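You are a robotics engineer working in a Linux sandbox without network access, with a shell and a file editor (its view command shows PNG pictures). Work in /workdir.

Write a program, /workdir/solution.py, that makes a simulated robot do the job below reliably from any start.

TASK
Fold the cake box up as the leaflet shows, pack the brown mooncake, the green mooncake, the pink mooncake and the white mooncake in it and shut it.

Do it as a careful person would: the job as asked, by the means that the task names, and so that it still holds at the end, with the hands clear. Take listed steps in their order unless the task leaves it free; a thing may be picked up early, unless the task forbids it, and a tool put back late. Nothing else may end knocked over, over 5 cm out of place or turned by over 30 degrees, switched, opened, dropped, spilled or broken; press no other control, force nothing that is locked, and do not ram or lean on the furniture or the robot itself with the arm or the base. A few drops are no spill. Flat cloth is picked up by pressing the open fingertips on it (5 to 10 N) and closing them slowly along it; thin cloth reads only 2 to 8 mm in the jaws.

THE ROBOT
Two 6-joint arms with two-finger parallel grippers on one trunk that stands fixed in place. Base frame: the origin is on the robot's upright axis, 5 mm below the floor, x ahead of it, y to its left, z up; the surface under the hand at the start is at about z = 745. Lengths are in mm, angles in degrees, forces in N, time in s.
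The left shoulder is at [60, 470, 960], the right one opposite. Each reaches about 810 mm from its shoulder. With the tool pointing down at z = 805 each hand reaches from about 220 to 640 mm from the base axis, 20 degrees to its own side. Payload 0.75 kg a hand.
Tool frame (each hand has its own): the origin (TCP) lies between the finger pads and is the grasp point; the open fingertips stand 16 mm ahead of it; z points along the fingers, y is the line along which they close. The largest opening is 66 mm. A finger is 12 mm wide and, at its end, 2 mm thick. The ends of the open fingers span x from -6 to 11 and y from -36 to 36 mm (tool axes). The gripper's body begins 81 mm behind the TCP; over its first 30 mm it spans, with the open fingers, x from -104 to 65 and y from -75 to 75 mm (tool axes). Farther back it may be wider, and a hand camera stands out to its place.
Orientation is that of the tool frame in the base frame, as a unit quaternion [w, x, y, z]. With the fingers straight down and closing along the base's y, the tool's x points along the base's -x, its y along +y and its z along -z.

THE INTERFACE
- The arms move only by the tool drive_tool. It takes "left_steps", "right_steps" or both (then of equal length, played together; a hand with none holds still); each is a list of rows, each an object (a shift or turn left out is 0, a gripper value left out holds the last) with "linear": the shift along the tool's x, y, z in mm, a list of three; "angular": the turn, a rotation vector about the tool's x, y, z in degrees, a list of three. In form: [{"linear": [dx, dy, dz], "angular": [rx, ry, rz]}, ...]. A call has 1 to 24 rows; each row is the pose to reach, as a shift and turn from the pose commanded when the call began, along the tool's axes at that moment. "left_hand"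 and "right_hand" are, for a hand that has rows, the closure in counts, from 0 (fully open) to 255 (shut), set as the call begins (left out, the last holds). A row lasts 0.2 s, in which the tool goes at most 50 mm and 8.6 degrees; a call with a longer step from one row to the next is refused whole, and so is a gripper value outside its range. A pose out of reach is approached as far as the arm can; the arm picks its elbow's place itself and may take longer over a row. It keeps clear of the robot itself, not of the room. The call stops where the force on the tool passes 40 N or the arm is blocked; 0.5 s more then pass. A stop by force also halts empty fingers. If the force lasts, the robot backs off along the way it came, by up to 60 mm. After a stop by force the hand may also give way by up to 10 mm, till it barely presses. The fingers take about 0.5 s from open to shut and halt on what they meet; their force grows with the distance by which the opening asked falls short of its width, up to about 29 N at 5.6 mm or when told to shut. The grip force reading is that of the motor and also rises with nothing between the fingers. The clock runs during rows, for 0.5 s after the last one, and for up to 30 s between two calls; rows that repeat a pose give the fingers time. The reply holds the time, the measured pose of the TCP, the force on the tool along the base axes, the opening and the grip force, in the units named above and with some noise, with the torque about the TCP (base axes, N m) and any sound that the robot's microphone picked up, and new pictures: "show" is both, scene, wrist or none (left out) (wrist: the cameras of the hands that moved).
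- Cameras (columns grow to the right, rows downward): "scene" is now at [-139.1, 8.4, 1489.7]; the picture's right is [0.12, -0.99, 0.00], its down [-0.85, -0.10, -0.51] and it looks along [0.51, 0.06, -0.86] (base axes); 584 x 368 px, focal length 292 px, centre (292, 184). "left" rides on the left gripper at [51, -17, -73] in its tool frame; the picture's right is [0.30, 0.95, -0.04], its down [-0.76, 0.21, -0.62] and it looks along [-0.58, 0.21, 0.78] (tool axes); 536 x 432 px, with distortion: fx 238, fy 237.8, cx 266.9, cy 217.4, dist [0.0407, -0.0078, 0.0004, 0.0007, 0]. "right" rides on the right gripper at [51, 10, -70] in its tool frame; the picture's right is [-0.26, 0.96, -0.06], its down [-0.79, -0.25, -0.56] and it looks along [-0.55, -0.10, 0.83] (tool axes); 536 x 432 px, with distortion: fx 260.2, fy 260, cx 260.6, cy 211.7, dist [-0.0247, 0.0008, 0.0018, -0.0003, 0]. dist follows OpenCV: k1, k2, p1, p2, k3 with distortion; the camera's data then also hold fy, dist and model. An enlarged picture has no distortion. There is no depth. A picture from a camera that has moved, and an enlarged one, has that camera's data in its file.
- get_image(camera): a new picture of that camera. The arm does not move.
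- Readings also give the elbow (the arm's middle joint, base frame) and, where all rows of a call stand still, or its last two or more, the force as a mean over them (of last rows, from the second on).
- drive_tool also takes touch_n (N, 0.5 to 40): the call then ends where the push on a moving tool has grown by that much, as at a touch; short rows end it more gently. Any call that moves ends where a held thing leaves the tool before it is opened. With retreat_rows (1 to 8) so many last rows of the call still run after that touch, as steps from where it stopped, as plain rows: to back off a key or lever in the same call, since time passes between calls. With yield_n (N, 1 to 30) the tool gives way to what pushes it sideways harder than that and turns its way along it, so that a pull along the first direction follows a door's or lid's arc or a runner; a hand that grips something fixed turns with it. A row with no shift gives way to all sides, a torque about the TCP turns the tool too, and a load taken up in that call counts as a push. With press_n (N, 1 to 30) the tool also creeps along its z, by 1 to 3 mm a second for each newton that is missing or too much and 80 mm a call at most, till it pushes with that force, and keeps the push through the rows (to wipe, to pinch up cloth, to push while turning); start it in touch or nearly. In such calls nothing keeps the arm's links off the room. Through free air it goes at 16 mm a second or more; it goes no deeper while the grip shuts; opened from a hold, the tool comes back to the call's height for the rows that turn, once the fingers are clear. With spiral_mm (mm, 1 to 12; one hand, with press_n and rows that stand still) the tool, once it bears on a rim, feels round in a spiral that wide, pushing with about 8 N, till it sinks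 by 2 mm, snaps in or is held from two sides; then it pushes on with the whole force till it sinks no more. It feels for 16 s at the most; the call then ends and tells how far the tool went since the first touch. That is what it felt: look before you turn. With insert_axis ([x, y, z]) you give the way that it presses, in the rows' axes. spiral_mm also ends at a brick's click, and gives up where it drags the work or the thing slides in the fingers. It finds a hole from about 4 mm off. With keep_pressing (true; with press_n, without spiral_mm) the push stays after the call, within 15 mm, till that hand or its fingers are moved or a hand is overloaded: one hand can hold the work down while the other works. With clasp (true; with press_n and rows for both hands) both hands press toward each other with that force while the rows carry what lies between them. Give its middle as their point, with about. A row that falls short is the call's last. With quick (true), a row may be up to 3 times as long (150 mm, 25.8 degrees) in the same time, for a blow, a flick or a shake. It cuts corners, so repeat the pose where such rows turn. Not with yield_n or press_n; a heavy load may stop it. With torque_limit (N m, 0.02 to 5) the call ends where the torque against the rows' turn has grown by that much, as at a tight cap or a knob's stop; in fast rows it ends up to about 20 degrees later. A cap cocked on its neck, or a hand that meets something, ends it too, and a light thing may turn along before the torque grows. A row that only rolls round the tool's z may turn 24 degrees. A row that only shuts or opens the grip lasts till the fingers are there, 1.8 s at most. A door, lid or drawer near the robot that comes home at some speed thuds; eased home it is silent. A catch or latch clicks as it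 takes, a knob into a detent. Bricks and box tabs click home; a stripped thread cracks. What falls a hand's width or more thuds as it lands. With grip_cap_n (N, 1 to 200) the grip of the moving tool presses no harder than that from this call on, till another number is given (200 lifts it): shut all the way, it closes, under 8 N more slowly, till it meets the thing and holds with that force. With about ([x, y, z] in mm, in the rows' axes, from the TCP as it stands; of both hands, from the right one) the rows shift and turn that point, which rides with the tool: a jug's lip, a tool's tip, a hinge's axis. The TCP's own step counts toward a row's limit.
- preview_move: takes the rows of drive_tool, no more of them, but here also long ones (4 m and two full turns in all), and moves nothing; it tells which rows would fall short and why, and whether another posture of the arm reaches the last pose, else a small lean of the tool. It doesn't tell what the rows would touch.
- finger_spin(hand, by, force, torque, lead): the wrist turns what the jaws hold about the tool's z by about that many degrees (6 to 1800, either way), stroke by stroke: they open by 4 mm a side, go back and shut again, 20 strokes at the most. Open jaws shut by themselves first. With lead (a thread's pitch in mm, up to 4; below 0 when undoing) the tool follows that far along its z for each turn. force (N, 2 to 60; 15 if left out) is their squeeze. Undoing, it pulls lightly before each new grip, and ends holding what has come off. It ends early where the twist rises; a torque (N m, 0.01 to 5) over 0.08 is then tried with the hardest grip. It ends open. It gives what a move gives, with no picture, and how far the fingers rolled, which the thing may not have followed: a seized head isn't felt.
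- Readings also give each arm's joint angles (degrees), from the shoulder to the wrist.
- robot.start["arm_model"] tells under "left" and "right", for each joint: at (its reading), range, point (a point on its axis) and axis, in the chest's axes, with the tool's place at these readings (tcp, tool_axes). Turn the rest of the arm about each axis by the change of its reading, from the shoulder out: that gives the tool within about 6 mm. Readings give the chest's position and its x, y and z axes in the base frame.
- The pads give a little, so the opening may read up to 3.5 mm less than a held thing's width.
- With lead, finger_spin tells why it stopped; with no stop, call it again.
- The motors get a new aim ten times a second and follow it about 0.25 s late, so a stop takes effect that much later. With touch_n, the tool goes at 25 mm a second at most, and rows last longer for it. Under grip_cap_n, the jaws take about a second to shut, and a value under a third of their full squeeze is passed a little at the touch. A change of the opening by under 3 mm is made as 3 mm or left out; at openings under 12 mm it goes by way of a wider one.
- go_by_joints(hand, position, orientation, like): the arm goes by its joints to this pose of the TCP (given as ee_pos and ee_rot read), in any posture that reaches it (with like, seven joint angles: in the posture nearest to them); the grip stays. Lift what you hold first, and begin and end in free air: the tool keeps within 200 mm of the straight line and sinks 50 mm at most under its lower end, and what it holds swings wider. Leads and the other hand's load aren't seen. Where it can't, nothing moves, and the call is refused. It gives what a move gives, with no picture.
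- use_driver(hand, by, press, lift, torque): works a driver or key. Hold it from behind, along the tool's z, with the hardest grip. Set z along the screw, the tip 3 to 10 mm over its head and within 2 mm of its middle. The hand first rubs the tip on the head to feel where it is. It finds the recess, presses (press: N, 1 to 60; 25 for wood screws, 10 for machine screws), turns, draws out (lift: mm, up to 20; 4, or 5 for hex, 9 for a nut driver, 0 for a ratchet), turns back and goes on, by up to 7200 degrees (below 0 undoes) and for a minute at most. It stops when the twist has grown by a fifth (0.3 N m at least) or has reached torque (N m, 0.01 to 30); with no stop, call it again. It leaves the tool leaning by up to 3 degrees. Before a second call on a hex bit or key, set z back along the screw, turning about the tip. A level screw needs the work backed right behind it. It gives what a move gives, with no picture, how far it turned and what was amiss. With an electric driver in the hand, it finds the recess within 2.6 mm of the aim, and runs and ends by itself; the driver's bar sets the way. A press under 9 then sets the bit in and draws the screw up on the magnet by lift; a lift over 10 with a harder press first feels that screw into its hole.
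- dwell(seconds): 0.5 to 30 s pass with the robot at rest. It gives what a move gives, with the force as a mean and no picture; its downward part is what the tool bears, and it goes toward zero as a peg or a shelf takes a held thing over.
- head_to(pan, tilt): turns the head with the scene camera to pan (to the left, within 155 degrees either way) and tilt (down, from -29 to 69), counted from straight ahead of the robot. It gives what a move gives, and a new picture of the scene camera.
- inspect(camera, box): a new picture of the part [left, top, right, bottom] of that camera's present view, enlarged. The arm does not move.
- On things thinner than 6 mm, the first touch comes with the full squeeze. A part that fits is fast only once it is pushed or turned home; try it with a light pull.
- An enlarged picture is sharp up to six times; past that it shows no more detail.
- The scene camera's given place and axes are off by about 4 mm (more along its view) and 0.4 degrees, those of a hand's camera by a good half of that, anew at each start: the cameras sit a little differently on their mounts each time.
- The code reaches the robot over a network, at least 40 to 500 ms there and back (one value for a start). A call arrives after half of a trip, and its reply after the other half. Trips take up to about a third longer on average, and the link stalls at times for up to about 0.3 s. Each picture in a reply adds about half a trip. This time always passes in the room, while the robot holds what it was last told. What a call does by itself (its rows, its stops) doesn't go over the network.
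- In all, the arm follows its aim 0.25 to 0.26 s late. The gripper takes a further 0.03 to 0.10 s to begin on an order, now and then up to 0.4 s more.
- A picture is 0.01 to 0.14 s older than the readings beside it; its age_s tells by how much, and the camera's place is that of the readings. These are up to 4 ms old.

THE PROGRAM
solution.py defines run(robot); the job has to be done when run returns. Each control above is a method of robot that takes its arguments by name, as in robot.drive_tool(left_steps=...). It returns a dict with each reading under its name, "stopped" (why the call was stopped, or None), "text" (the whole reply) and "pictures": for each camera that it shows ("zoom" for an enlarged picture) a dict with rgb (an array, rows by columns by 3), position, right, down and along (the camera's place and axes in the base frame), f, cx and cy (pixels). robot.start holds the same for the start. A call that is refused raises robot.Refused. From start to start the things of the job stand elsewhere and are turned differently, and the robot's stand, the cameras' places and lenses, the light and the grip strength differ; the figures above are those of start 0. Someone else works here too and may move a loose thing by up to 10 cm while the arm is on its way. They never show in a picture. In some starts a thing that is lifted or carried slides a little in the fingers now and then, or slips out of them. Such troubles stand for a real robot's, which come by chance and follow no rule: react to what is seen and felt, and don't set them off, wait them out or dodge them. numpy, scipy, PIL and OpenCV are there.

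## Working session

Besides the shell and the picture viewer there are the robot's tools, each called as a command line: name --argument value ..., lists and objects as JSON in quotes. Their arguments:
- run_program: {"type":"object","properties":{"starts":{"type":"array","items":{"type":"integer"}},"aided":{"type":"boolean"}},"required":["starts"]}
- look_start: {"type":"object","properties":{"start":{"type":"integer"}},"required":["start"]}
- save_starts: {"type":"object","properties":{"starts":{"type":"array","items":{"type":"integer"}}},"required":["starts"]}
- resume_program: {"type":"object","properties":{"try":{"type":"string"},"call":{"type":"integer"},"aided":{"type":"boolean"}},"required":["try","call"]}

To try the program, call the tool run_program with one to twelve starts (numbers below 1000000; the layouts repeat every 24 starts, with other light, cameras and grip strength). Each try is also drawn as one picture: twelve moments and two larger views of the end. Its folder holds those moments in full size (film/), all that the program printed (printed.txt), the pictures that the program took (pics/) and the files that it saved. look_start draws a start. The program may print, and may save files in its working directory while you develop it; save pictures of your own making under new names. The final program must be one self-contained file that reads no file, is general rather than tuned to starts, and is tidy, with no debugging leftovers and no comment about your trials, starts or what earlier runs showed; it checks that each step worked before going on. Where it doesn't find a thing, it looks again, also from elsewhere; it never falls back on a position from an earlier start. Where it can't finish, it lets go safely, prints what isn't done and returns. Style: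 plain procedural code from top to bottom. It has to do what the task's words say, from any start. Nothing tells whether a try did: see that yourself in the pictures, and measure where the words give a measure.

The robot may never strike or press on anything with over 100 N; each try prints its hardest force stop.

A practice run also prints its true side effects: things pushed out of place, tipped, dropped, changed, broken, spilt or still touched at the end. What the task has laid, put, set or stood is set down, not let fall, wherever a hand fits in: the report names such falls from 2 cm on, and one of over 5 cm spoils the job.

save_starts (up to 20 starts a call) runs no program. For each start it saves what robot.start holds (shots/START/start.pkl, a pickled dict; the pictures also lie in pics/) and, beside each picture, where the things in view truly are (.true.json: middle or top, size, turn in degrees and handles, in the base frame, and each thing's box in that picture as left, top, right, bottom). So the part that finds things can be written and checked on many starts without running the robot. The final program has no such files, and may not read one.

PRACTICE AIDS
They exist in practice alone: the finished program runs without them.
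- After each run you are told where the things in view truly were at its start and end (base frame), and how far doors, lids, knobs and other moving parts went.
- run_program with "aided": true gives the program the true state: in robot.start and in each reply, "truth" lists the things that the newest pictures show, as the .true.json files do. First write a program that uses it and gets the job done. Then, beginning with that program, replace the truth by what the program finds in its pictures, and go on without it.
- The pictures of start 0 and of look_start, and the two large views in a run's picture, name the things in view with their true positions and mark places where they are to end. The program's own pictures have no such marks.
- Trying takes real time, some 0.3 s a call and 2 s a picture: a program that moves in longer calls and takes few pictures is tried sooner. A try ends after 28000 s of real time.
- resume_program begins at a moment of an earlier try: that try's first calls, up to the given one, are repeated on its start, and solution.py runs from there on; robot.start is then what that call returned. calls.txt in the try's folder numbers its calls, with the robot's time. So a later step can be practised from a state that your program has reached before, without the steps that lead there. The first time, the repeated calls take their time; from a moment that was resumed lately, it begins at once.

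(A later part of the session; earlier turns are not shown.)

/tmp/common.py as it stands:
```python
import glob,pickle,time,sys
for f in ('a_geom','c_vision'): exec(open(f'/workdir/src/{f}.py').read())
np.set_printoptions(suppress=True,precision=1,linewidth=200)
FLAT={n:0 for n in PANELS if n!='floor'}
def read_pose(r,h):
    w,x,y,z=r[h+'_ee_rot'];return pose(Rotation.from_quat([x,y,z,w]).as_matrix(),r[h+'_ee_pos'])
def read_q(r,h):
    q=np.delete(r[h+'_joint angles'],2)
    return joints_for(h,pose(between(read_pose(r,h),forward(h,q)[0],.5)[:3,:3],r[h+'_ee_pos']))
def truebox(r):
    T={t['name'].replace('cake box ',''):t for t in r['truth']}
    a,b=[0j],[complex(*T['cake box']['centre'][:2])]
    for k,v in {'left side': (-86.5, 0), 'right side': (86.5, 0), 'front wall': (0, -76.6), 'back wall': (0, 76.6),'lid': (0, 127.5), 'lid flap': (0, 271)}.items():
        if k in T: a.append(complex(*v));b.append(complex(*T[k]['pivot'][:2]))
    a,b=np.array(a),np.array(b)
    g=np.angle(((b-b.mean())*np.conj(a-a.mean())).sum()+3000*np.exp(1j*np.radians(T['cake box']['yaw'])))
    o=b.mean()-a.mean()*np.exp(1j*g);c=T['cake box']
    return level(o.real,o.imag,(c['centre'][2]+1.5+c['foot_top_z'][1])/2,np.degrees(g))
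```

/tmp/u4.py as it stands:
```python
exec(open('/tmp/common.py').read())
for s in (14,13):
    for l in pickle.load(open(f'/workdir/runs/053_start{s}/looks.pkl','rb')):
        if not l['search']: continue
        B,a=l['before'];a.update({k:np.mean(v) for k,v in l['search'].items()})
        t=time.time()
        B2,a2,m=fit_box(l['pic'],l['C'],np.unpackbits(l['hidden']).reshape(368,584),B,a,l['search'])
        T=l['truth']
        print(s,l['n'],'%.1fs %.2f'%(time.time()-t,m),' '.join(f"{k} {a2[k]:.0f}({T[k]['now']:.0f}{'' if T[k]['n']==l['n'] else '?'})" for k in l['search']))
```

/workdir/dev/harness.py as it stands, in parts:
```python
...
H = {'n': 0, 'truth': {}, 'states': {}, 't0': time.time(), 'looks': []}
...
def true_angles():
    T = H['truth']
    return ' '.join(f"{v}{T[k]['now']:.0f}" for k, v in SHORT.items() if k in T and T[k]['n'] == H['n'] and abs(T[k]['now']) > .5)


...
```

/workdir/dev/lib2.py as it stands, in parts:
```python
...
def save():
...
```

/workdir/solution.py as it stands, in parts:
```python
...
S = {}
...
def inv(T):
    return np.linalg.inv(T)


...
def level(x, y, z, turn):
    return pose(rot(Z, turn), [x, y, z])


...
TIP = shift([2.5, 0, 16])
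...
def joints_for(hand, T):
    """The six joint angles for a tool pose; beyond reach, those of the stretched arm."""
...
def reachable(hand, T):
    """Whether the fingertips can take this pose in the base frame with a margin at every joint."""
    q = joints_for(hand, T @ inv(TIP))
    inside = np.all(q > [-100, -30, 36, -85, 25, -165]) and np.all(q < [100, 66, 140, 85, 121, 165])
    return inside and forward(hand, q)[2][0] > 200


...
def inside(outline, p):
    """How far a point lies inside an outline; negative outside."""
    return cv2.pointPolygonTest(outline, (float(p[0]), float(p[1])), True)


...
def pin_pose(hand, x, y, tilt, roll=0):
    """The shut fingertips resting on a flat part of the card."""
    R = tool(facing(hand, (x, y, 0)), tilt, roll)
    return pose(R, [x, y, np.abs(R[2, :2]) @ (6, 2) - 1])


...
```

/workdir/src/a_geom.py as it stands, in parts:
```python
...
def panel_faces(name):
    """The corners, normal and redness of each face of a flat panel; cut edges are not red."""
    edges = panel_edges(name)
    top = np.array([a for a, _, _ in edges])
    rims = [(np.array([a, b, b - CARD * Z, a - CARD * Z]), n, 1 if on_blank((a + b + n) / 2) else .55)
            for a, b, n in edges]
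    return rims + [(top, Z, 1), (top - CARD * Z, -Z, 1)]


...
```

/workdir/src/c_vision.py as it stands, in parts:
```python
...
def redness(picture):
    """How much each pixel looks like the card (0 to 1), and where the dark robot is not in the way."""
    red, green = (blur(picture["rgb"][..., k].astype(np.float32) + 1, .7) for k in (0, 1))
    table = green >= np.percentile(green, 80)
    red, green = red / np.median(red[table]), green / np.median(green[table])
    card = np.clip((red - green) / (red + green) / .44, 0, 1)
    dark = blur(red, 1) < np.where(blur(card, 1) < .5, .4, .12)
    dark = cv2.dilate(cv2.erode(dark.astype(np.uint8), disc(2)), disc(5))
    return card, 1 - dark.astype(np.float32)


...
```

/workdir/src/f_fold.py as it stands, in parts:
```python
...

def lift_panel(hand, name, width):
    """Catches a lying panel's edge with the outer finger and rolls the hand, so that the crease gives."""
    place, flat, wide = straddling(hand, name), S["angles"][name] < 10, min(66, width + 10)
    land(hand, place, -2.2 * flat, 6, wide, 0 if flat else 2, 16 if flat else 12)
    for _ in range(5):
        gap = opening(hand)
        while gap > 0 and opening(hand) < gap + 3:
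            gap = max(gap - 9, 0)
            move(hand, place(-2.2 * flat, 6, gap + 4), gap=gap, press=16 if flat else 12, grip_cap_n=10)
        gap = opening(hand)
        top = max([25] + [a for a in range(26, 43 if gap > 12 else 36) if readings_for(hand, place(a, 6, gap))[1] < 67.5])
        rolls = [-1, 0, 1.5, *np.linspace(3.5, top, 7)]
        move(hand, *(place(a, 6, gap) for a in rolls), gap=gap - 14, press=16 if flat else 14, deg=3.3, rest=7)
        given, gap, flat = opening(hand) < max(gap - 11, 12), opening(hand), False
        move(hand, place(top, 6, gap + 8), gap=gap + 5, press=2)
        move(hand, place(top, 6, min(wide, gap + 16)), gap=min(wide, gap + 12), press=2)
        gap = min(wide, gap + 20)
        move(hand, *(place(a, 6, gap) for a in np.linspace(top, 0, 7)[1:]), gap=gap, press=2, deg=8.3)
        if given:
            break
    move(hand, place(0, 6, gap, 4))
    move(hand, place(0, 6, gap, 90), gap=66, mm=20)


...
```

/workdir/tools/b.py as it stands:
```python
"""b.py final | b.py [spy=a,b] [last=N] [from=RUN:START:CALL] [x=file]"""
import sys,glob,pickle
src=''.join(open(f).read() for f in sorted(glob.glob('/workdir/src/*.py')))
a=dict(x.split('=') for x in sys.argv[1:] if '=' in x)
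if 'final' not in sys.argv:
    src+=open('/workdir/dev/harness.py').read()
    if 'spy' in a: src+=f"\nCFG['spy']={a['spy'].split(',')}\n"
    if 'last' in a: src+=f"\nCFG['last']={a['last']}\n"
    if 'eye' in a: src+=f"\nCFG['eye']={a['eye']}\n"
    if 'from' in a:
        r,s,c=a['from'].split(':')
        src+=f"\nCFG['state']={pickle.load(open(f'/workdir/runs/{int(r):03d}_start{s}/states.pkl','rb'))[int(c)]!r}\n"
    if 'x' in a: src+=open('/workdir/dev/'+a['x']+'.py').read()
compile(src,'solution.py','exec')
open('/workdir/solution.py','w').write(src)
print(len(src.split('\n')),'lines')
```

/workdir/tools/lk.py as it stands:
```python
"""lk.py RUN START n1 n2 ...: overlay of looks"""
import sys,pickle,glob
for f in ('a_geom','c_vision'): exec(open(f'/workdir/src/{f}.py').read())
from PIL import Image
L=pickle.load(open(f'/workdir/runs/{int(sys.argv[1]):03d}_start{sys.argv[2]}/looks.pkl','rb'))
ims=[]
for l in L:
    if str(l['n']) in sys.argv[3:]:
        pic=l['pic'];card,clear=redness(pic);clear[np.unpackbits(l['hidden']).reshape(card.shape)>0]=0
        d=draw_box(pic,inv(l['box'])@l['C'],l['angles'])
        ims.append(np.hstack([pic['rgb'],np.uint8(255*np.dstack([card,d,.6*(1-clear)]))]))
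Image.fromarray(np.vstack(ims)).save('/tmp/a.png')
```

```bash
cd /workdir && python3 - <<'E'
import sys;sys.path.insert(0,'tools');from ed import *
sub('np.clip((red - green) / (red + green) / .44, 0, 1)','np.clip((1 - green / red) / .58, 0, 1)')
sub("T[k]['n'] == H['n']","T[k]['n'] >= H['n'] - 2",2)
E
python3 /tmp/u4.py | cut -c1-45; python3 tools/b.py spy=roll_front,tuck_lid,bend_back_wall
```

```text
14 166 1.8s 0.01 left side 54(54?) left front
14 188 1.3s 0.02 left side 79(80?) left front
14 208 1.6s 0.03 left side 59(88?) left front
14 230 1.5s 0.02 left side 87(88?) left front
14 252 1.4s 0.02 left side 87(88?) left front
14 274 1.5s 0.02 left side 87(88?) left front
14 296 1.5s 0.02 left side 88(88?) left front
14 318 1.5s 0.02 left side 87(88?) left front
13 179 1.4s 0.02 left side 52(51?) left front
13 201 1.5s 0.03 left side 81(82?) left front
13 221 1.6s 0.03 left side 87(88?) left front
13 237 1.7s 0.02 right side 12(14?) right fro
13 269 1.6s 0.02 right side 29(48?) right fro
13 289 1.8s 0.02 right side 69(66?) right fro
13 310 1.9s 0.02 right side 84(82?) right fro
13 330 1.7s 0.02 right side 87(84?) right fro
13 368 1.5s 0.02 left front ear 85(84)
13 378 1.3s 0.02 right front ear 84(84)
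13 394 1.3s 0.02 left back ear 85(84)
13 404 1.2s 0.02 right back ear 86(85)
1501 lines
```

```bash
cd /workdir && sed -i "s/        B,a=l\['before'\];/        k=list(l['search'])[0]\n        if 'side' in k and l['truth'][k]['now']>75: l['search']={q:((76 if l['truth'][k]['now']>83 else 50,104) if q==k else (-20,4)) for q in l['search']}\n        B,a=l['before'];/" /tmp/u4.py; sed -i 's/else .55)/else .45)/' src/a_geom.py; python3 /tmp/u4.py | cut -c1-45 | paste - -; python3 tools/b.py spy=roll_front,tuck_lid,bend_back_wall; python3 tools/lk.py 53 13 330; python3 -c "
from PIL import Image
i=Image.open('/tmp/a.png');w=Image.new('RGB',(1200,720))
for k in (0,1): w.paste(i.crop((240+584*k,40,540+584*k,130)).resize((1200,360),0),(0,360*k))
w.save('/tmp/a.png')"
```

```text
14 166 1.8s 0.02 left side 52(54?) left front	14 188 1.0s 0.02 left side 79(80?) left front
14 208 0.9s 0.02 left side 87(88?) left front	14 230 0.8s 0.02 left side 87(88?) left front
14 252 0.8s 0.02 left side 87(88?) left front	14 274 0.8s 0.02 left side 87(88?) left front
14 296 0.8s 0.02 left side 88(88?) left front	14 318 0.8s 0.02 left side 87(88?) left front
13 179 1.4s 0.02 left side 52(51?) left front	13 201 1.1s 0.03 left side 81(82?) left front
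13 221 0.9s 0.03 left side 87(88?) left front	13 237 1.5s 0.02 right side 13(14?) right fro
13 269 1.3s 0.02 right side 53(48?) right fro	13 289 1.4s 0.02 right side 68(66?) right fro
13 310 1.1s 0.02 right side 83(82?) right fro	13 330 0.9s 0.02 right side 86(84?) right fro
13 368 1.1s 0.02 left front ear 85(84)	13 378 1.0s 0.02 right front ear 84(84)
13 394 1.1s 0.02 left back ear 85(84)	13 404 1.2s 0.02 right back ear 86(85)
1501 lines
```

View /tmp/a.png

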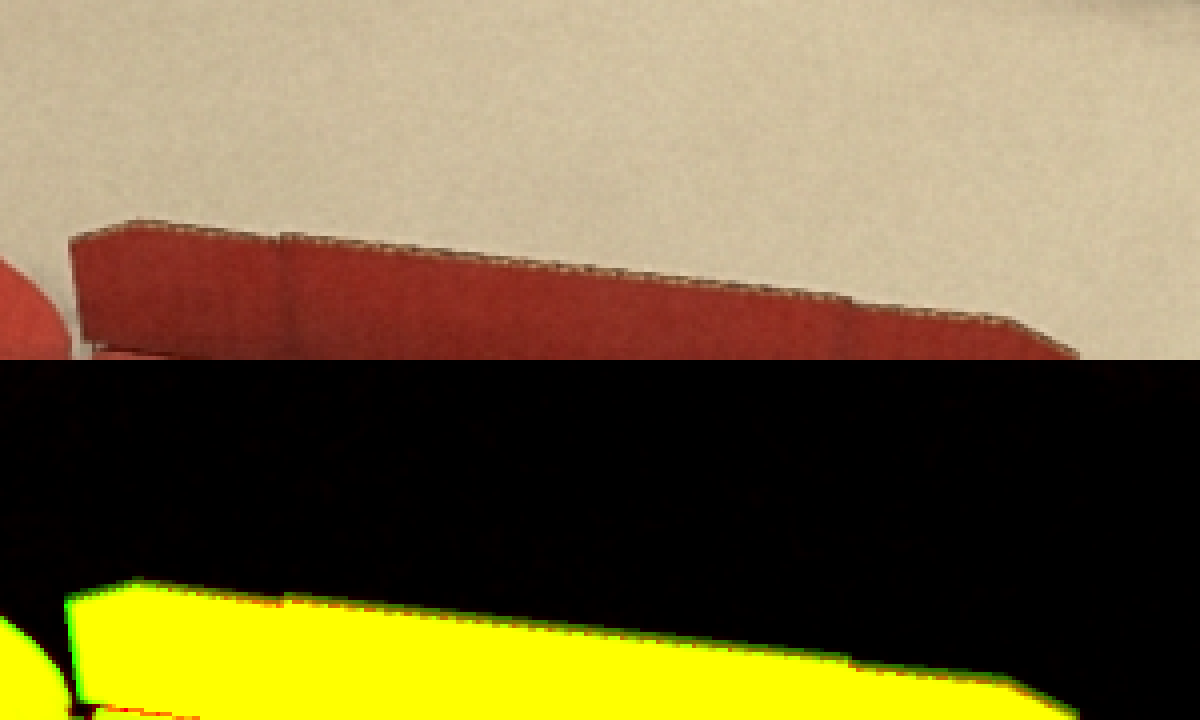

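run_program --starts '[13,14,0,21]' --aided true

```text
start 13: the program ran to its end; ended at 886 s after 482 calls; force stops 0; side effects: cake box front is still touched; cake box inner is still touched; picture: runs/054_start13/film.png
truly, at the start (base frame, mm): cake box middle [433.0, 76.0, 742.0], turned 20.0 degrees; brown mooncake middle [263.0, -230.0, 755.0], turned 6.0 degrees; cake box inside top [433.0, 77.0, 744.0], turned 20.0 degrees; green mooncake middle [437.0, -328.0, 755.0], turned -60.0 degrees; pink mooncake middle [557.0, -183.0, 755.0], turned 54.0 degrees; white mooncake middle [360.0, -149.0, 755.0], turned 117.0 degrees; cake box left side middle [328.0, 37.0, 742.0], turned to -0.0 degrees (shut 90.0, open 0.0); cake box left back ear middle [293.0, 133.0, 742.0], turned to 0.0 degrees (shut 90.0, open 0.0); cake box left front ear middle [363.0, -59.0, 742.0], turned to -0.0 degrees (shut 90.0, open 0.0); cake box back wall middle [398.0, 172.0, 742.0], turned to -0.0 degrees (shut 90.0, open 0.0); cake box left lid wing middle [269.0, 231.0, 742.0], turned to 0.0 degrees (shut 90.0, open 0.0); cake box front wall middle [468.0, -21.0, 742.0], turned to -0.0 degrees (shut 90.0, open 0.0); cake box wall top middle [478.0, -48.0, 742.0], turned to -0.0 degrees (shut 90.0, open 0.0); cake box lid middle [365.0, 263.0, 742.0], turned to 0.0 degrees (shut 90.0, open 0.0); cake box inner wall middle [488.0, -74.0, 742.0], turned to -0.0 degrees (shut 90.0, open 0.0); cake box right side middle [539.0, 114.0, 742.0], turned to -0.0 degrees (shut 90.0, open 0.0)
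truly, at the end (base frame, mm): cake box middle [398.0, -22.0, 742.0], turned -2.0 degrees; brown mooncake middle [596.0, -193.0, 755.0], turned -66.0 degrees; cake box inside top [398.0, -20.0, 744.0], turned -2.0 degrees; green mooncake middle [579.0, -369.0, 755.0], turned -110.0 degrees; pink mooncake middle [564.0, -272.0, 755.0], turned 45.0 degrees; white mooncake middle [644.0, -449.0, 755.0], turned 33.0 degrees; cake box inner wall middle [396.0, -82.0, 775.0], turned to 97.9 degrees (shut 90.0, open 0.0); cake box front wall middle [396.0, -99.0, 768.0], turned to 87.9 degrees (shut 90.0, open 0.0); cake box wall top middle [396.0, -97.0, 795.0], turned to 55.0 degrees (shut 90.0, open 0.0); cake box right front ear middle [454.0, -97.0, 769.0], turned to 89.4 degrees (shut 90.0, open 0.0); cake box left front ear middle [338.0, -93.0, 769.0], turned to 89.4 degrees (shut 90.0, open 0.0); cake box right side middle [485.0, -24.0, 768.0], turned to 88.1 degrees (shut 90.0, open 0.0); cake box left side middle [311.0, -19.0, 768.0], turned to 88.4 degrees (shut 90.0, open 0.0); cake box right back ear middle [459.0, 53.0, 769.0], turned to 84.2 degrees (shut 90.0, open 0.0); cake box left back ear middle [341.0, 58.0, 768.0], turned to 80.3 degrees (shut 90.0, open 0.0); cake box back wall middle [401.0, 81.0, 742.0], turned to -0.0 degrees (shut 90.0, open 0.0)
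truly, parts that move: cake box left side turns from 90 (shut) to 0 (open) degrees: -0 at the start, -0 to 154.6 on the way, 88.4 at the end; cake box left back ear turns from 90 (shut) to 0 (open) degrees: 0 at the start, -57.9 to 148.2 on the way, 80.3 at the end; cake box left front ear turns from 90 (shut) to 0 (open) degrees: -0 at the start, -57.9 to 147.9 on the way, 89.4 at the end; cake box back wall turns from 90 (shut) to 0 (open) degrees: -0 at the start, -1.3 to 0.3 on the way, -0 at the end; cake box left lid wing turns from 90 (shut) to 0 (open) degrees: 0 at the start, 0 to 0.1 on the way, 0 at the end; cake box front wall turns from 90 (shut) to 0 (open) degrees: -0 at the start, -1.1 to 91.9 on the way, 87.9 at the end; cake box wall top turns from 90 (shut) to 0 (open) degrees: -0 at the start, -0.1 to 70.4 on the way, 55 at the end; cake box lid turns from 90 (shut) to 0 (open) degrees: 0 at the start, 0 to 0.6 on the way, -0 at the end
FAILED 482 RuntimeError('a pose was out of reach')

start 14: the program ran to its end; ended at 830 s after 454 calls; force stops 0; side effects: the hand isn't clear of cake box; picture: runs/054_start14/film.png
truly, at the start (base frame, mm): cake box middle [425.0, 167.0, 751.0], turned 21.0 degrees; brown mooncake middle [301.0, -47.0, 762.0], turned -23.0 degrees; cake box inside top [425.0, 169.0, 752.0], turned 21.0 degrees; green mooncake middle [405.0, -322.0, 762.0], turned 106.0 degrees; pink mooncake middle [591.0, -75.0, 762.0], turned -75.0 degrees; white mooncake middle [378.0, -120.0, 762.0], turned 135.0 degrees; cake box left side middle [321.0, 126.0, 751.0], turned to -0.0 degrees (shut 90.0, open 0.0); cake box left back ear middle [284.0, 221.0, 751.0], turned to 0.0 degrees (shut 90.0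, open 0.0); cake box back wall middle [388.0, 262.0, 751.0], turned to -0.0 degrees (shut 90.0, open 0.0); cake box left front ear middle [358.0, 31.0, 751.0], turned to -0.0 degrees (shut 90.0, open 0.0); cake box front wall middle [462.0, 72.0, 751.0], turned to -0.0 degrees (shut 90.0, open 0.0); cake box left lid wing middle [257.0, 319.0, 751.0], turned to 0.0 degrees (shut 90.0, open 0.0); cake box wall top middle [473.0, 45.0, 751.0], turned to -0.0 degrees (shut 90.0, open 0.0); cake box lid middle [353.0, 353.0, 751.0], turned to 0.0 degrees (shut 90.0, open 0.0); cake box inner wall middle [483.0, 18.0, 751.0], turned to -0.0 degrees (shut 90.0, open 0.0); cake box right side middle [530.0, 208.0, 751.0], turned to -0.0 degrees (shut 90.0, open 0.0)
truly, at the end (base frame, mm): cake box middle [390.0, -15.0, 751.0], turned -2.0 degrees; cake box inside top [390.0, -13.0, 752.0], turned -2.0 degrees; green mooncake middle [542.0, -322.0, 762.0], turned 151.0 degrees; pink mooncake middle [591.0, -75.0, 762.0], turned -75.0 degrees; white mooncake middle [559.0, -241.0, 762.0], turned 162.0 degrees; cake box inner wall middle [387.0, -85.0, 777.0], turned to 95.6 degrees (shut 90.0, open 0.0); cake box front wall middle [387.0, -92.0, 776.0], turned to 89.5 degrees (shut 90.0, open 0.0); cake box wall top middle [387.0, -88.0, 802.0], turned to 83.5 degrees (shut 90.0, open 0.0); cake box right front ear middle [445.0, -91.0, 777.0], turned to 89.6 degrees (shut 90.0, open 0.0); cake box left front ear middle [329.0, -86.0, 777.0], turned to 89.6 degrees (shut 90.0, open 0.0); cake box right side middle [477.0, -19.0, 776.0], turned to 89.0 degrees (shut 90.0, open 0.0); cake box left side middle [303.0, -11.0, 776.0], turned to 89.0 degrees (shut 90.0, open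 0.0); cake box right back ear middle [452.0, 58.0, 777.0], turned to 84.8 degrees (shut 90.0, open 0.0); cake box left back ear middle [335.0, 64.0, 777.0], turned to 83.6 degrees (shut 90.0, open 0.0); cake box back wall middle [395.0, 87.0, 751.0], turned to -0.0 degrees (shut 90.0, open 0.0); cake box lid middle [399.0, 184.0, 751.0], turned to -0.0 degrees (shut 90.0, open 0.0)
truly, parts that move: cake box left side turns from 90 (shut) to 0 (open) degrees: -0 at the start, -0 to 149.6 on the way, 89 at the end; cake box left back ear turns from 90 (shut) to 0 (open) degrees: 0 at the start, -31.9 to 147.8 on the way, 83.6 at the end; cake box back wall turns from 90 (shut) to 0 (open) degrees: -0 at the start, -1.7 to 0.4 on the way, -0 at the end; cake box left front ear turns from 90 (shut) to 0 (open) degrees: -0 at the start, -31.5 to 147.6 on the way, 89.6 at the end; cake box front wall turns from 90 (shut) to 0 (open) degrees: -0 at the start, -3.2 to 92 on the way, 89.5 at the end; cake box left lid wing turns from 90 (shut) to 0 (open) degrees: 0 at the start, 0 to 0.1 on the way, 0.1 at the end; cake box wall top turns from 90 (shut) to 0 (open) degrees: -0 at the start, -0.1 to 83.5 on the way, 83.5 at the end; cake box lid turns from 90 (shut) to 0 (open) degrees: 0 at the start, 0 to 2 on the way, -0 at the end
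FAILED 454 RuntimeError('a pose was out of reach')

start 0: the program ran to its end; ended at 802 s after 433 calls; force stops 0; side effects: none; picture: runs/054_start0/film.png
truly, at the start (base frame, mm): cake box middle [538.0, 267.0, 747.0], turned -20.0 degrees; brown mooncake middle [522.0, -210.0, 759.0], turned -67.0 degrees; cake box inside top [538.0, 269.0, 748.0], turned -20.0 degrees; green mooncake middle [382.0, 49.0, 759.0], turned -173.0 degrees; pink mooncake middle [393.0, -256.0, 759.0], turned -83.0 degrees; white mooncake middle [564.0, 18.0, 759.0], turned 136.0 degrees; cake box left front ear middle [397.0, 210.0, 747.0], turned to -0.0 degrees (shut 90.0, open 0.0); cake box inner wall middle [483.0, 117.0, 747.0], turned to -0.0 degrees (shut 90.0, open 0.0); cake box wall top middle [492.0, 144.0, 747.0], turned to -0.0 degrees (shut 90.0, open 0.0); cake box left side middle [432.0, 306.0, 747.0], turned to -0.0 degrees (shut 90.0, open 0.0); cake box front wall middle [502.0, 171.0, 747.0], turned to -0.0 degrees (shut 90.0, open 0.0); cake box left back ear middle [467.0, 401.0, 747.0], turned to 0.0 degrees (shut 90.0, open 0.0); cake box right front ear middle [607.0, 132.0, 747.0], turned to -0.0 degrees (shut 90.0, open 0.0)
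truly, at the end (base frame, mm): cake box middle [442.0, -20.0, 747.0], turned -8.0 degrees; brown mooncake middle [615.0, -308.0, 759.0], turned -81.0 degrees; cake box inside top [442.0, -19.0, 748.0], turned -8.0 degrees; green mooncake middle [645.0, -147.0, 759.0], turned 168.0 degrees; pink mooncake middle [632.0, -228.0, 759.0], turned -113.0 degrees; white mooncake middle [711.0, 585.0, 759.0], turned -172.0 degrees; cake box lid flap middle [483.0, 268.0, 747.0], turned to 0.0 degrees (shut 90.0, open 0.0); cake box left lid wing middle [370.0, 194.0, 747.0], turned to 0.1 degrees (shut 90.0, open 0.0)
truly, parts that move: cake box left front ear turns from 90 (shut) to 0 (open) degrees: -0 at the start, -27.9 to -0 on the way, -9.7 at the end; cake box inner wall turns from 90 (shut) to 0 (open) degrees: -0 at the start, -0 to 0.1 on the way, 0 at the end; cake box wall top turns from 90 (shut) to 0 (open) degrees: -0 at the start, -0 to -0 on the way, -0 at the end; cake box left side turns from 90 (shut) to 0 (open) degrees: -0 at the start, -0 to 146.9 on the way, 84.8 at the end; cake box front wall turns from 90 (shut) to 0 (open) degrees: -0 at the start, -0 to 0.2 on the way, 0 at the end; cake box left back ear turns from 90 (shut) to 0 (open) degrees: 0 at the start, -27.9 to 0 on the way, -9.6 at the end; cake box right front ear turns from 90 (shut) to 0 (open) degrees: -0 at the start, -8.8 to 0.2 on the way, -1.1 at the end; cake box left lid wing turns from 90 (shut) to 0 (open) degrees: 0 at the start, 0 to 0.1 on the way, 0.1 at the end
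FAILED 433 RuntimeError("the box doesn't slide to its place")

start 21: the program ran to its end; ended at 722 s after 394 calls; force stops 0; side effects: none; picture: runs/054_start21/film.png
truly, at the start (base frame, mm): cake box middle [377.0, 345.0, 734.0], turned -3.0 degrees; brown mooncake middle [471.0, 108.0, 747.0], turned -57.0 degrees; cake box inside top [378.0, 347.0, 736.0], turned -3.0 degrees; green mooncake middle [365.0, 21.0, 747.0], turned 164.0 degrees; pink mooncake middle [293.0, 4.0, 747.0], turned -21.0 degrees; white mooncake middle [530.0, 207.0, 747.0], turned 43.0 degrees; cake box inner wall middle [370.0, 186.0, 734.0], turned to -0.0 degrees (shut 90.0, open 0.0); cake box back wall middle [382.0, 447.0, 734.0], turned to -0.0 degrees (shut 90.0, open 0.0); cake box right side middle [490.0, 340.0, 734.0], turned to -0.0 degrees (shut 90.0, open 0.0); cake box right back ear middle [494.0, 441.0, 734.0], turned to 0.0 degrees (shut 90.0, open 0.0); cake box wall top middle [371.0, 214.0, 734.0], turned to -0.0 degrees (shut 90.0, open 0.0); cake box front wall middle [373.0, 243.0, 734.0], turned to -0.0 degrees (shut 90.0, open 0.0); cake box left side middle [265.0, 350.0, 734.0], turned to -0.0 degrees (shut 90.0, open 0.0); cake box right front ear middle [484.0, 237.0, 734.0], turned to -0.0 degrees (shut 90.0, open 0.0); cake box left front ear middle [261.0, 248.0, 734.0], turned to -0.0 degrees (shut 90.0, open 0.0); cake box left back ear middle [270.0, 452.0, 734.0], turned to 0.0 degrees (shut 90.0, open 0.0)
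truly, at the end (base frame, mm): cake box middle [381.0, -17.0, 734.0], turned -8.0 degrees; brown mooncake middle [576.0, 29.0, 747.0], turned -92.0 degrees; cake box inside top [381.0, -15.0, 736.0], turned -8.0 degrees; green mooncake middle [561.0, -179.0, 747.0], turned 157.0 degrees; pink mooncake middle [578.0, -98.0, 747.0], turned -29.0 degrees; white mooncake middle [585.0, 523.0, 747.0], turned 79.0 degrees; cake box lid flap middle [420.0, 272.0, 734.0], turned to 0.0 degrees (shut 90.0, open 0.0); cake box left lid wing middle [308.0, 197.0, 734.0], turned to 0.0 degrees (shut 90.0, open 0.0)
truly, parts that move: cake box inner wall turns from 90 (shut) to 0 (open) degrees: -0 at the start, -0 to -0 on the way, 0 at the end; cake box back wall turns from 90 (shut) to 0 (open) degrees: -0 at the start, -0 to -0 on the way, -0 at the end; cake box right side turns from 90 (shut) to 0 (open) degrees: -0 at the start, -0 to 146 on the way, 85.3 at the end; cake box right back ear turns from 90 (shut) to 0 (open) degrees: 0 at the start, -21.9 to 0.1 on the way, -6.9 at the end; cake box wall top turns from 90 (shut) to 0 (open) degrees: -0 at the start, -0 to -0 on the way, -0 at the end; cake box front wall turns from 90 (shut) to 0 (open) degrees: -0 at the start, -0 to 0.3 on the way, 0 at the end; cake box left side turns from 90 (shut) to 0 (open) degrees: -0 at the start, -0 to 153.8 on the way, 89.1 at the end; cake box right front ear turns from 90 (shut) to 0 (open) degrees: -0 at the start, -21.6 to -0 on the way, -6.8 at the end
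FAILED 394 RuntimeError("the box doesn't slide to its place")
```

```bash
cd /workdir; for s in 13 14; do echo == $s; sed -n '/== step 3/,$p' runs/054_start$s/report.txt | sed -E 's/(LB|RB|LF|RF)-?[0-9]+(\([0-9-]+\))? //g; s/roll_front/rf/; s/lift_panel/lp/' | grep -v ' land:\| pin:' | cut -c1-170; done; for s in 0 21; do echo == $s; grep ' P \|move_box\|== \| C ' runs/054_start$s/report.txt | cut -c1-60; done
```

```text
== 13
395 == step 3 t766 real 803
396 L survey:753 t766 at 390,-13,-1 m0.02 LS84 RS79 | box -4,-0,-1 y0 t0
398 S green 584,-371(5,-2) brown 601,-193(5,0) pink 569,-273(5,-1) white 649,-451(5,-2)
403 . lp:1027 | r -0.4,-152.7,-0.6 e -0.4,-1.2,1.5 g60/8 F -0,-0,17
404 . lp:1031 | r -0.4,-143.0,19.7 e -0.4,0.7,-0.4 g55/9 F -1,-1,12
405 . lp:1033 | r 0.2,-143.9,21.3 e 0.2,1.0,0.1 g59/0 F 0,0,1
406 . lp:1034 | r 0.1,-145.4,23.3 e 0.1,0.6,1.0 g64/0 F -0,0,4
407 . lp:1036 | r 0.2,-154.9,0.9 e 0.2,-0.4,1.9 g65/0 F -0,-0,1
408 . lp:1027 | r 0.3,-152.5,0.6 e 0.3,-1.0,1.6 g56/0 F 0,-0,12
409 . lp:1027 | r 0.3,-152.2,0.8 e 0.3,-5.2,1.8 g55/9 F 1,-1,11
410 . lp:1031 | r 0.2,-142.0,17.4 e 0.2,-0.1,-1.1 g48/8 F 1,1,11
411 . lp:1033 | r 0.8,-142.4,19.6 e 0.8,-0.2,0.8 g53/0 F 1,0,2
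412 . lp:1034 | r 1.1,-143.8,21.3 e 1.1,1.4,-0.1 g58/0 F 1,1,4
413 . lp:1036 | r 1.6,-154.9,1.0 e 1.6,-0.4,2.0 g65/0 F -2,-2,8
414 . lp:1027 | r 1.2,-151.7,0.4 e 1.2,-0.2,1.4 g55/0 F 0,-0,12
415 . lp:1027 | r 1.4,-148.4,0.6 e 1.4,-1.3,1.6 g48/2 F 1,0,11
416 . lp:1027 | r 1.2,-143.6,0.6 e 1.2,-1.1,1.6 g38/2 F 0,-0,13
417 . lp:1027 | r 1.1,-138.9,0.7 e 1.1,-0.8,1.7 g29/1 F 0,-0,13
418 . lp:1027 | r 1.2,-134.9,0.3 e 1.2,-1.3,1.3 g21/1 F 1,-0,12
419 . lp:1027 | r 1.2,-130.7,0.7 e 1.2,-1.6,1.7 g12/2 F 0,-1,14
420 . lp:1027 | r 1.2,-130.3,0.7 e 1.2,-5.8,1.7 g11/8 F 1,-1,11
421 . lp:1031 | r 1.1,-127.3,3.7 e 1.1,-1.2,0.5 g8/9 F 2,1,12
422 . lp:1033 | r 1.1,-128.6,5.2 e 1.1,-0.5,0.6 g12/0 F 1,1,3
423 . lp:1034 | r 1.6,-130.6,7.3 e 1.6,0.8,0.4 g20/0 F 1,1,4
424 . lp:1036 | r 2.1,-135.4,0.7 e 2.1,0.2,1.7 g27/0 F -1,-1,7
425 . lp:1039 | r 0.4,-136.3,3.6 e 0.4,-0.7,-0.4 g28/0 F -0,-0,-0
429 L fold_front:1166 t822 at 392,-10,-1 m0.02 LS84 RS79 WT26(29) IW44(40) | box -3,0,-1 y0 t0
438 . rf:1130 | r 22.2,-155.2,32.1 e 0.2,0.2,0.3 g66/0 F -4,-4,-2 | LS85 RS78 WT29 IW40 box -2,-1,-1 y0 t0
440 . rf:1131 | r 27.0,-112.4,24.3 e 5.0,-5.0,-0.4 g66/0 F -2,-4,-0 | LS85 RS78 WT29 IW40 box -2,-1,-1 y0 t0
444 . rf:1138 | r 26.4,-54.2,74.8 e 4.4,8.4,23.8 g49/0 F -1,-1,7 | LS84 RS79 FW92 WT35 IW31 box 1,3,-1 y2 t0
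446 . rf:1138 | r 21.9,-66.2,44.5 e -0.1,-3.5,-2.9 g49/2 F 2,2,3 | LS84 RS79 FW75 WT41 IW54 box 1,3,-1 y2 t0
448 . rf:1138 | r 21.6,-62.0,39.3 e -0.4,-0.3,-0.7 g46/1 F 1,1,5 | LS84 RS85 FW81 WT45 IW63 box 1,3,-1 y2 t0
450 . rf:1138 | r 21.5,-63.4,30.3 e -0.5,-1.1,-0.7 g42/1 F 1,1,2 | LS87 RS87 FW85 WT56 IW75 box 1,3,-1 y2 t0
452 . rf:1138 | r 19.6,-65.0,24.3 e -2.4,0.2,-0.6 g35/1 F 1,1,3 | LS88 RS88 FW87 WT59 IW88 box 1,3,-1 y2 t0
454 . rf:1138 | r 18.4,-65.5,20.9 e -3.6,2.2,-0.8 g28/1 F -0,-0,2 | LS88 RS88 FW88 WT59 IW97 box 1,3,-1 y2 t0
456 . rf:1138 | r 17.1,-66.6,17.8 e -4.9,3.5,-1.1 g19/1 F 0,1,2 | LS88 RS88 FW89 WT59 IW109 box 1,3,-1 y2 t0
458 . rf:1138 | r 17.1,-69.6,15.8 e -4.9,3.5,-2.7 g12/2 F -0,1,1 | LS88 RS88 FW90 WT59 IW119 box 1,3,-1 y2 t0
463 L rf:1145 t865 at 399,-13,0 m0.06 LS87 RS90 FW91 WT63(57) IW118 | box -3,0,-1 y-0 t0
465 . rf:1147 | l -63.0,-70.1,62.1 e 2.0,0.9,-0.9 g0/7 F 0,-0,-1 | LS88 RS88 FW90 WT57 IW118 box -3,-1,-1 y-0 t0
467 . rf:1148 | l -63.8,-70.7,55.2 e 1.2,0.3,2.2 g0/7 F -0,0,2 | LS88 RS88 FW90 WT58 IW118 BW-1 box -3,-1,1 y-0 t2
469 . rf:1149 | r 11.3,-73.6,14.1 e -1.9,-2.9,-4.4 g9/10 F -0,-0,0 | LS88 RS88 FW90 WT60 IW120 BW-1 box -3,0,2 y1 t2
471 . rf:1150 | l -63.1,-68.6,54.9 e 1.9,2.4,1.9 g0/7 F -0,2,17 | LS88 RS88 FW90 WT60 IW119 box -3,-1,-1 y-0 t0
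473 . rf:1151 | l -63.2,-68.2,54.4 e 1.8,2.8,1.4 g0/7 F -0,1,24 | LS88 RS88 FW90 WT65 IW115 box -3,-1,-1 y-0 t0
475 . rf:1152 | r 11.6,-73.2,13.7 e -1.5,-2.5,-4.8 g20/0 F -0,0,0 | LS88 RS88 FW90 WT70 IW102 box -3,-1,-1 y-0 t0
477 . rf:1153 | l -64.6,-70.2,63.5 e 0.4,0.8,0.5 g0/7 F 1,-1,-2 | LS88 RS88 FW89 WT64 IW101 box -1,-4,-1 y-2 t0
480 . rf:1155 | r 12.7,-72.3,13.7 e -0.4,-1.6,-4.8 g30/1 F 0,0,-0 | LS88 RS88 FW88 WT55 IW98 box -2,-9,-1 y-2 t0
482 !! park:379  left hand out of reach, approached as far as the arm can: row 2 (row 2: the arm would meet the other arm; short by 40.0 mm and 4.0 degrees)
482 !! FAILED a pose was out of reach
== 14
369 == step 3 t714 real 766
370 L survey:753 t714 at 392,-14,-2 m0.02 LS83 RS79 | box -6,-2,-1 y-0 t0
372 S brown 647,-352(9,2) green 550,-320(8,2) pink 598,-72(7,3) white 566,-238(7,3)
377 . lp:1027 | r 1.8,-152.8,-1.3 e 1.8,-0.8,0.9 g63/8 F 1,-0,16
378 . lp:1031 | r 1.4,-143.4,19.6 e 1.4,1.4,-1.6 g56/8 F 1,1,13
379 . lp:1033 | r 1.6,-144.5,21.6 e 1.6,0.9,-0.0 g60/0 F 1,1,2
380 . lp:1034 | r 1.3,-146.2,22.9 e 1.3,-0.2,0.7 g65/0 F 1,0,3
381 . lp:1036 | r 1.9,-155.1,0.1 e 1.9,-0.6,1.1 g65/0 F -0,-0,2
382 . lp:1027 | r 1.2,-153.1,0.3 e 1.2,-1.5,1.3 g57/0 F 1,-0,11
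383 . lp:1027 | r 1.3,-152.9,0.4 e 1.3,-5.7,1.4 g57/8 F 1,-1,10
384 . lp:1031 | r 1.1,-142.3,17.4 e 1.1,0.3,-1.7 g47/9 F 1,1,11
385 . lp:1033 | r 1.2,-143.0,19.0 e 1.2,-0.9,0.3 g52/0 F 1,0,1
386 . lp:1034 | r 1.3,-144.3,21.1 e 1.3,0.8,-0.2 g59/0 F 1,1,3
387 . lp:1036 | r 1.9,-154.5,0.4 e 1.9,-0.0,1.4 g66/0 F -1,-1,7
388 . lp:1027 | r 2.2,-151.9,-0.1 e 2.2,-0.1,0.9 g57/0 F 1,-0,12
389 . lp:1027 | r 2.1,-147.9,0.1 e 2.1,-0.6,1.1 g48/1 F 1,0,11
390 . lp:1027 | r 2.0,-142.9,0.3 e 2.0,-0.1,1.3 g38/2 F 0,-0,13
391 . lp:1027 | r 1.9,-139.4,0.2 e 1.9,-1.1,1.2 g31/2 F 1,-0,12
392 . lp:1027 | r 2.1,-135.6,0.2 e 2.1,-1.8,1.2 g24/1 F 1,-0,11
393 . lp:1031 | r 1.6,-127.2,4.5 e 1.6,3.2,-3.6 g10/2 F 2,2,9
394 . lp:1033 | r 1.5,-128.1,6.4 e 1.5,0.0,0.3 g15/0 F 0,0,1
395 . lp:1034 | r 1.3,-130.0,8.7 e 1.3,1.1,-0.1 g21/0 F 1,1,6
396 . lp:1036 | r 2.0,-136.1,0.3 e 2.0,0.3,1.3 g30/0 F -0,-0,5
397 . lp:1039 | r -0.5,-135.7,4.7 e -0.5,0.8,0.7 g30/0 F -0,-0,2
401 L fold_front:1166 t766 at 393,-12,-2 m0.02 LS83 RS79 WT24(28) IW45(40) | box -6,-3,-1 y-1 t0
410 . rf:1130 | r 22.1,-155.9,31.2 e 0.1,-0.5,-0.6 g66/0 F -3,-2,-1 | LS84 RS78 WT28 IW40 box -6,-3,-1 y-1 t0
412 . rf:1131 | r 24.4,-109.7,24.4 e 2.4,-2.3,-0.4 g66/0 F -1,-2,0 | LS84 RS78 FW1 WT28 IW40 box -6,-3,-1 y-1 t0
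416 . rf:1138 | r 23.5,-65.0,50.2 e 1.5,-2.4,-0.8 g52/0 F -2,-3,-1 | LS83 RS79 FW77 WT33 IW47 box -5,1,-1 y1 t0
418 . rf:1138 | r 22.9,-64.8,42.1 e 0.9,-2.2,-5.3 g49/3 F 2,2,3 | LS83 RS79 FW77 WT39 IW58 box -5,1,-1 y1 t0
420 . rf:1138 | r 22.9,-62.9,39.6 e 0.9,-1.2,-0.4 g46/2 F 1,0,5 | LS84 RS84 FW82 WT42 IW65 box -5,1,-1 y1 t0
422 . rf:1138 | r 22.5,-64.2,29.9 e 0.5,-1.9,-1.0 g43/1 F 0,-0,4 | LS87 RS87 FW86 WT53 IW78 box -5,1,-1 y1 t0
424 . rf:1138 | r 19.5,-64.2,23.7 e -2.5,1.1,-1.2 g35/1 F 1,1,3 | LS87 RS87 FW88 WT54 IW92 box -5,1,-1 y1 t0
426 . rf:1138 | r 18.3,-65.2,20.5 e -3.7,2.4,-1.2 g28/2 F 1,2,1 | LS87 RS87 FW88 WT54 IW101 box -5,1,-1 y1 t0
428 . rf:1138 | r 17.5,-66.3,17.9 e -4.5,3.8,-0.9 g20/2 F 1,2,2 | LS87 RS87 FW89 WT55 IW111 box -5,1,-1 y1 t0
430 . rf:1138 | r 17.1,-68.9,16.5 e -4.9,4.2,-2.0 g11/1 F 0,2,1 | LS88 RS88 FW90 WT56 IW120 box -5,1,-1 y1 t0
435 L rf:1145 t809 at 398,-14,-2 m0.02 LS86 RS89 FW91 WT54(56) IW127(119) | box -7,-2,-1 y-0 t0
437 . rf:1147 | l -64.4,-70.0,61.5 e 0.6,1.0,-1.5 g0/0 F 0,-0,-3 | LS88 RS88 FW90 WT56 IW119 box -7,-2,-1 y-0 t0
439 . rf:1148 | l -65.1,-69.2,55.0 e -0.1,1.8,2.0 g0/0 F -0,1,2 | LS88 RS88 FW90 WT56 IW119 box -7,-2,-1 y-0 t0
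441 . rf:1149 | r 13.7,-73.2,14.6 e -3.0,-1.9,-3.9 g9/7 F -0,0,1 | LS88 RS88 FW90 WT59 IW120 box -7,-2,-1 y-0 t0
443 . rf:1150 | l -64.7,-69.3,54.3 e 0.3,1.7,1.3 g0/0 F -0,1,15 | LS88 RS88 FW90 WT60 IW119 BW-1 box -7,-2,-1 y-0 t0
445 . rf:1151 | l -64.9,-68.2,53.1 e 0.1,2.8,0.1 g0/0 F -1,2,24 | LS88 RS88 FW90 WT73 IW107 box -6,-2,-1 y-0 t0
447 !! rf:1152  heard: click, click
447 . rf:1152 | r 13.6,-73.5,13.5 e -3.1,-2.1,-5.0 g20/0 F -0,-0,0 | LS89 RS89 FW90 WT83 IW96 box -6,-2,-1 y-0 t0
449 . rf:1153 | l -66.2,-69.8,62.7 e -1.2,1.2,-0.3 g0/0 F 0,-0,-2 | LS89 RS89 FW90 WT84 IW96 box -8,-1,-1 y-0 t0
452 . rf:1155 | r 14.4,-72.8,13.6 e -2.3,-1.4,-4.9 g30/0 F 0,0,0 | LS89 RS89 FW90 WT84 IW96 box -8,-1,-1 y-0 t0
454 !! park:379  left hand out of reach, approached as far as the arm can: row 2 (row 2: the arm would meet the other arm; short by 31.0 mm and 3.0 degrees)
454 !! FAILED a pose was out of reach
== 0
31 C True [10, 10, 2] 0.2,-0.5,0.5,-1.9,0.4,-1.7 -0.2,-0.2,0
34 P left 445,160 middle 445,-20
103 L move_box:982 t208 at 446,175,-22 m0.02  | box 4,-1,-0 
120 L move_box:982 t237 at 444,168,-7 m0.02  | box 4,-2,-0 y
137 L move_box:982 t266 at 443,165,-2 m0.02  | box 4,-2,-0 y
163 C True [20, 20, 4] 0.2,-0.4,0.5,-1.9,0.4,-1.7 -0.2,-0.1,
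163 == step 1 t327 real 287
368 == step 2 t689 real 684
383 L move_box:982 t713 at 438,1,-8 m0.03 LS104(85) RS82 LF-
393 L move_box:982 t731 at 441,-16,-8 m0.02 LS104(85) RS82 L
403 L move_box:982 t749 at 441,-17,-8 m0.02 LS104(85) RS82 L
413 L move_box:982 t767 at 442,-19,-8 m0.02 LS106(85) RS82 L
423 L move_box:982 t784 at 441,-18,-8 m0.02 LS105(85) RS82 L
433 L move_box:982 t802 at 441,-18,-8 m0.02 LS104(85) RS82 L
== 21
30 C True [9, 10, 2] -0.4,-0.4,0.3,-0.9,-0.5,0.4 0.2,-0.3,0.
33 P left 400,160 middle 385,-20
102 L move_box:982 t200 at 403,170,-6 m0.06  | box -2,-3,-1 
119 L move_box:982 t227 at 400,166,-2 m0.06  | box -2,-2,-1 
145 C True [19, 20, 4] -0.2,-0.2,0.2,-1.0,-0.5,0.7 0.2,-0.3,
145 == step 1 t293 real 256
330 == step 2 t613 real 623
344 L move_box:982 t636 at 390,-9,-7 m0.06 LS89 RS86 LF-27 R
354 L move_box:982 t653 at 386,-13,-7 m0.06 LS89 RS86 LF-27 
364 L move_box:982 t671 at 385,-13,-7 m0.06 LS89 RS86 LF-27 
374 L move_box:982 t688 at 384,-13,-7 m0.06 LS89 RS86 LF-27 
384 L move_box:982 t705 at 384,-15,-7 m0.06 LS89 RS86 LF-27 
394 L move_box:982 t722 at 384,-16,-7 m0.06 LS89 RS86 LF-27 
```

```bash
cd /workdir && sed -n 376,380p solution.py; for s in 0 21; do grep ' L fold_up\|failed' runs/054_start$s/report.txt | cut -d'|' -f1 | cut -c1-110 | sed 's/fold_up:[0-9]* //'; done; cat > /tmp/st.py <<'E'
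import pickle,glob,sys
for f in sorted(glob.glob('/workdir/src/*.py')): exec(open(f).read())
np.set_printoptions(suppress=True,precision=1,linewidth=200)
def load(run,start,n=None):
    st=pickle.load(open(f'/workdir/runs/{run:03d}_start{start}/states.pkl','rb'))
    S.update(pickle.loads(st[n or max(st)])[2])
E
cat > /tmp/u5.py <<'E'
exec(open('/tmp/st.py').read())
for s in (0,21):
    load(54,s);print(S['table'].reshape(-1,2).astype(int).tolist())
    S['box']=level(441,-18,748,-8)
    T=S['box']@pin_pose('right',0,-160,25);print(joints_for('right',T@inv(TIP)),reachable('right',T),inside(S['table'],T[:3,3]),S['angles']['front wall'])
E
python3 /tmp/u5.py
```

```text
    rise(hand, 120)
    T = inv(S["box"]) @ aside(hand) @ TIP
    if apart(here(hand), T)[0] > 40:
        swing(hand, T)

192 L t385 at 447,162,-3 m0.02 LS53 LF0 LB0 
214 L t420 at 451,160,-3 m0.02 LS80 LF0 LB-0 
234 L t453 at 465,158,-2 m0.02 LS86 LF-10 LB-10 
255 L t495 at 444,162,-2 m0.02 LS85 RS-1 LF-10 RF0 LB-10 RB-1 
269 L t522 at 445,162,-2 m0.02 LS85 RS11 LF-10 RF0 LB-10 RB-1 
307 L t591 at 440,161,-2 m0.02 LS85 RS67 LF-10 RF-1 LB-10 RB-1 
328 L t626 at 433,163,-3 m0.02 LS85 RS81 LF-10 RF0 LB-10 RB-1 
348 L t655 at 415,166,-5 m0.02 LS90(85) RS83 LF-8 RF0 LB-15(-10) RB-0 
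368 L t689 at 389,174,-8 m0.05 LS98(85) RS90(82) LF-3 RF3(-1) LB-23(-10) RB-2 
172 L t349 at 401,165,-2 m0.06 LS39 LF0 LB0 
192 L t380 at 405,164,-2 m0.06 LS65 LF0 LB0 
213 L t413 at 408,162,-2 m0.06 LS84 LF-12 LB-11 
233 L t444 at 412,161,-2 m0.06 LS90 LF-27 LB-26 
247 L t471 at 406,163,-3 m0.06 LS90 RS18 LF-28 RF-1 LB-26 RB-2 
289 L t545 at 403,165,-3 m0.05 LS89 RS65 LF-27 RF-2 LB-27 RB-0 
310 L t580 at 400,166,-4 m0.05 LS89 RS83 LF-27 RF-1 LB-27 RB-1 
330 L t613 at 396,165,-4 m0.05 LS89 RS87 LF-27 RF-7 LB-27 RB-8 
[[848, 166], [810, 486], [808, 498], [778, 668], [772, 698], [346, 698], [342, 386], [338, -48], [336, -266], [336, -336], [338, -340], [344, -346], [352, -348], [430, -350], [746, -354], [848, -354]]
[ 39.3  29.8 114.8  -0.   10.4   0. ] False 81.90722799761214 0
[[848, -126], [800, 586], [782, 684], [780, 694], [778, 698], [260, 698], [240, 682], [232, 674], [230, 670], [230, 608], [232, 20], [234, -142], [238, -170], [250, -250], [252, -256], [254, -260], [260, -266], [268, -268], [278, -268], [348, -258], [648, -214], [784, -194], [824, -188], [848, -184]]
[ 39.3  29.8 114.8  -0.   10.4   0. ] False 70.42956439763846 0
```

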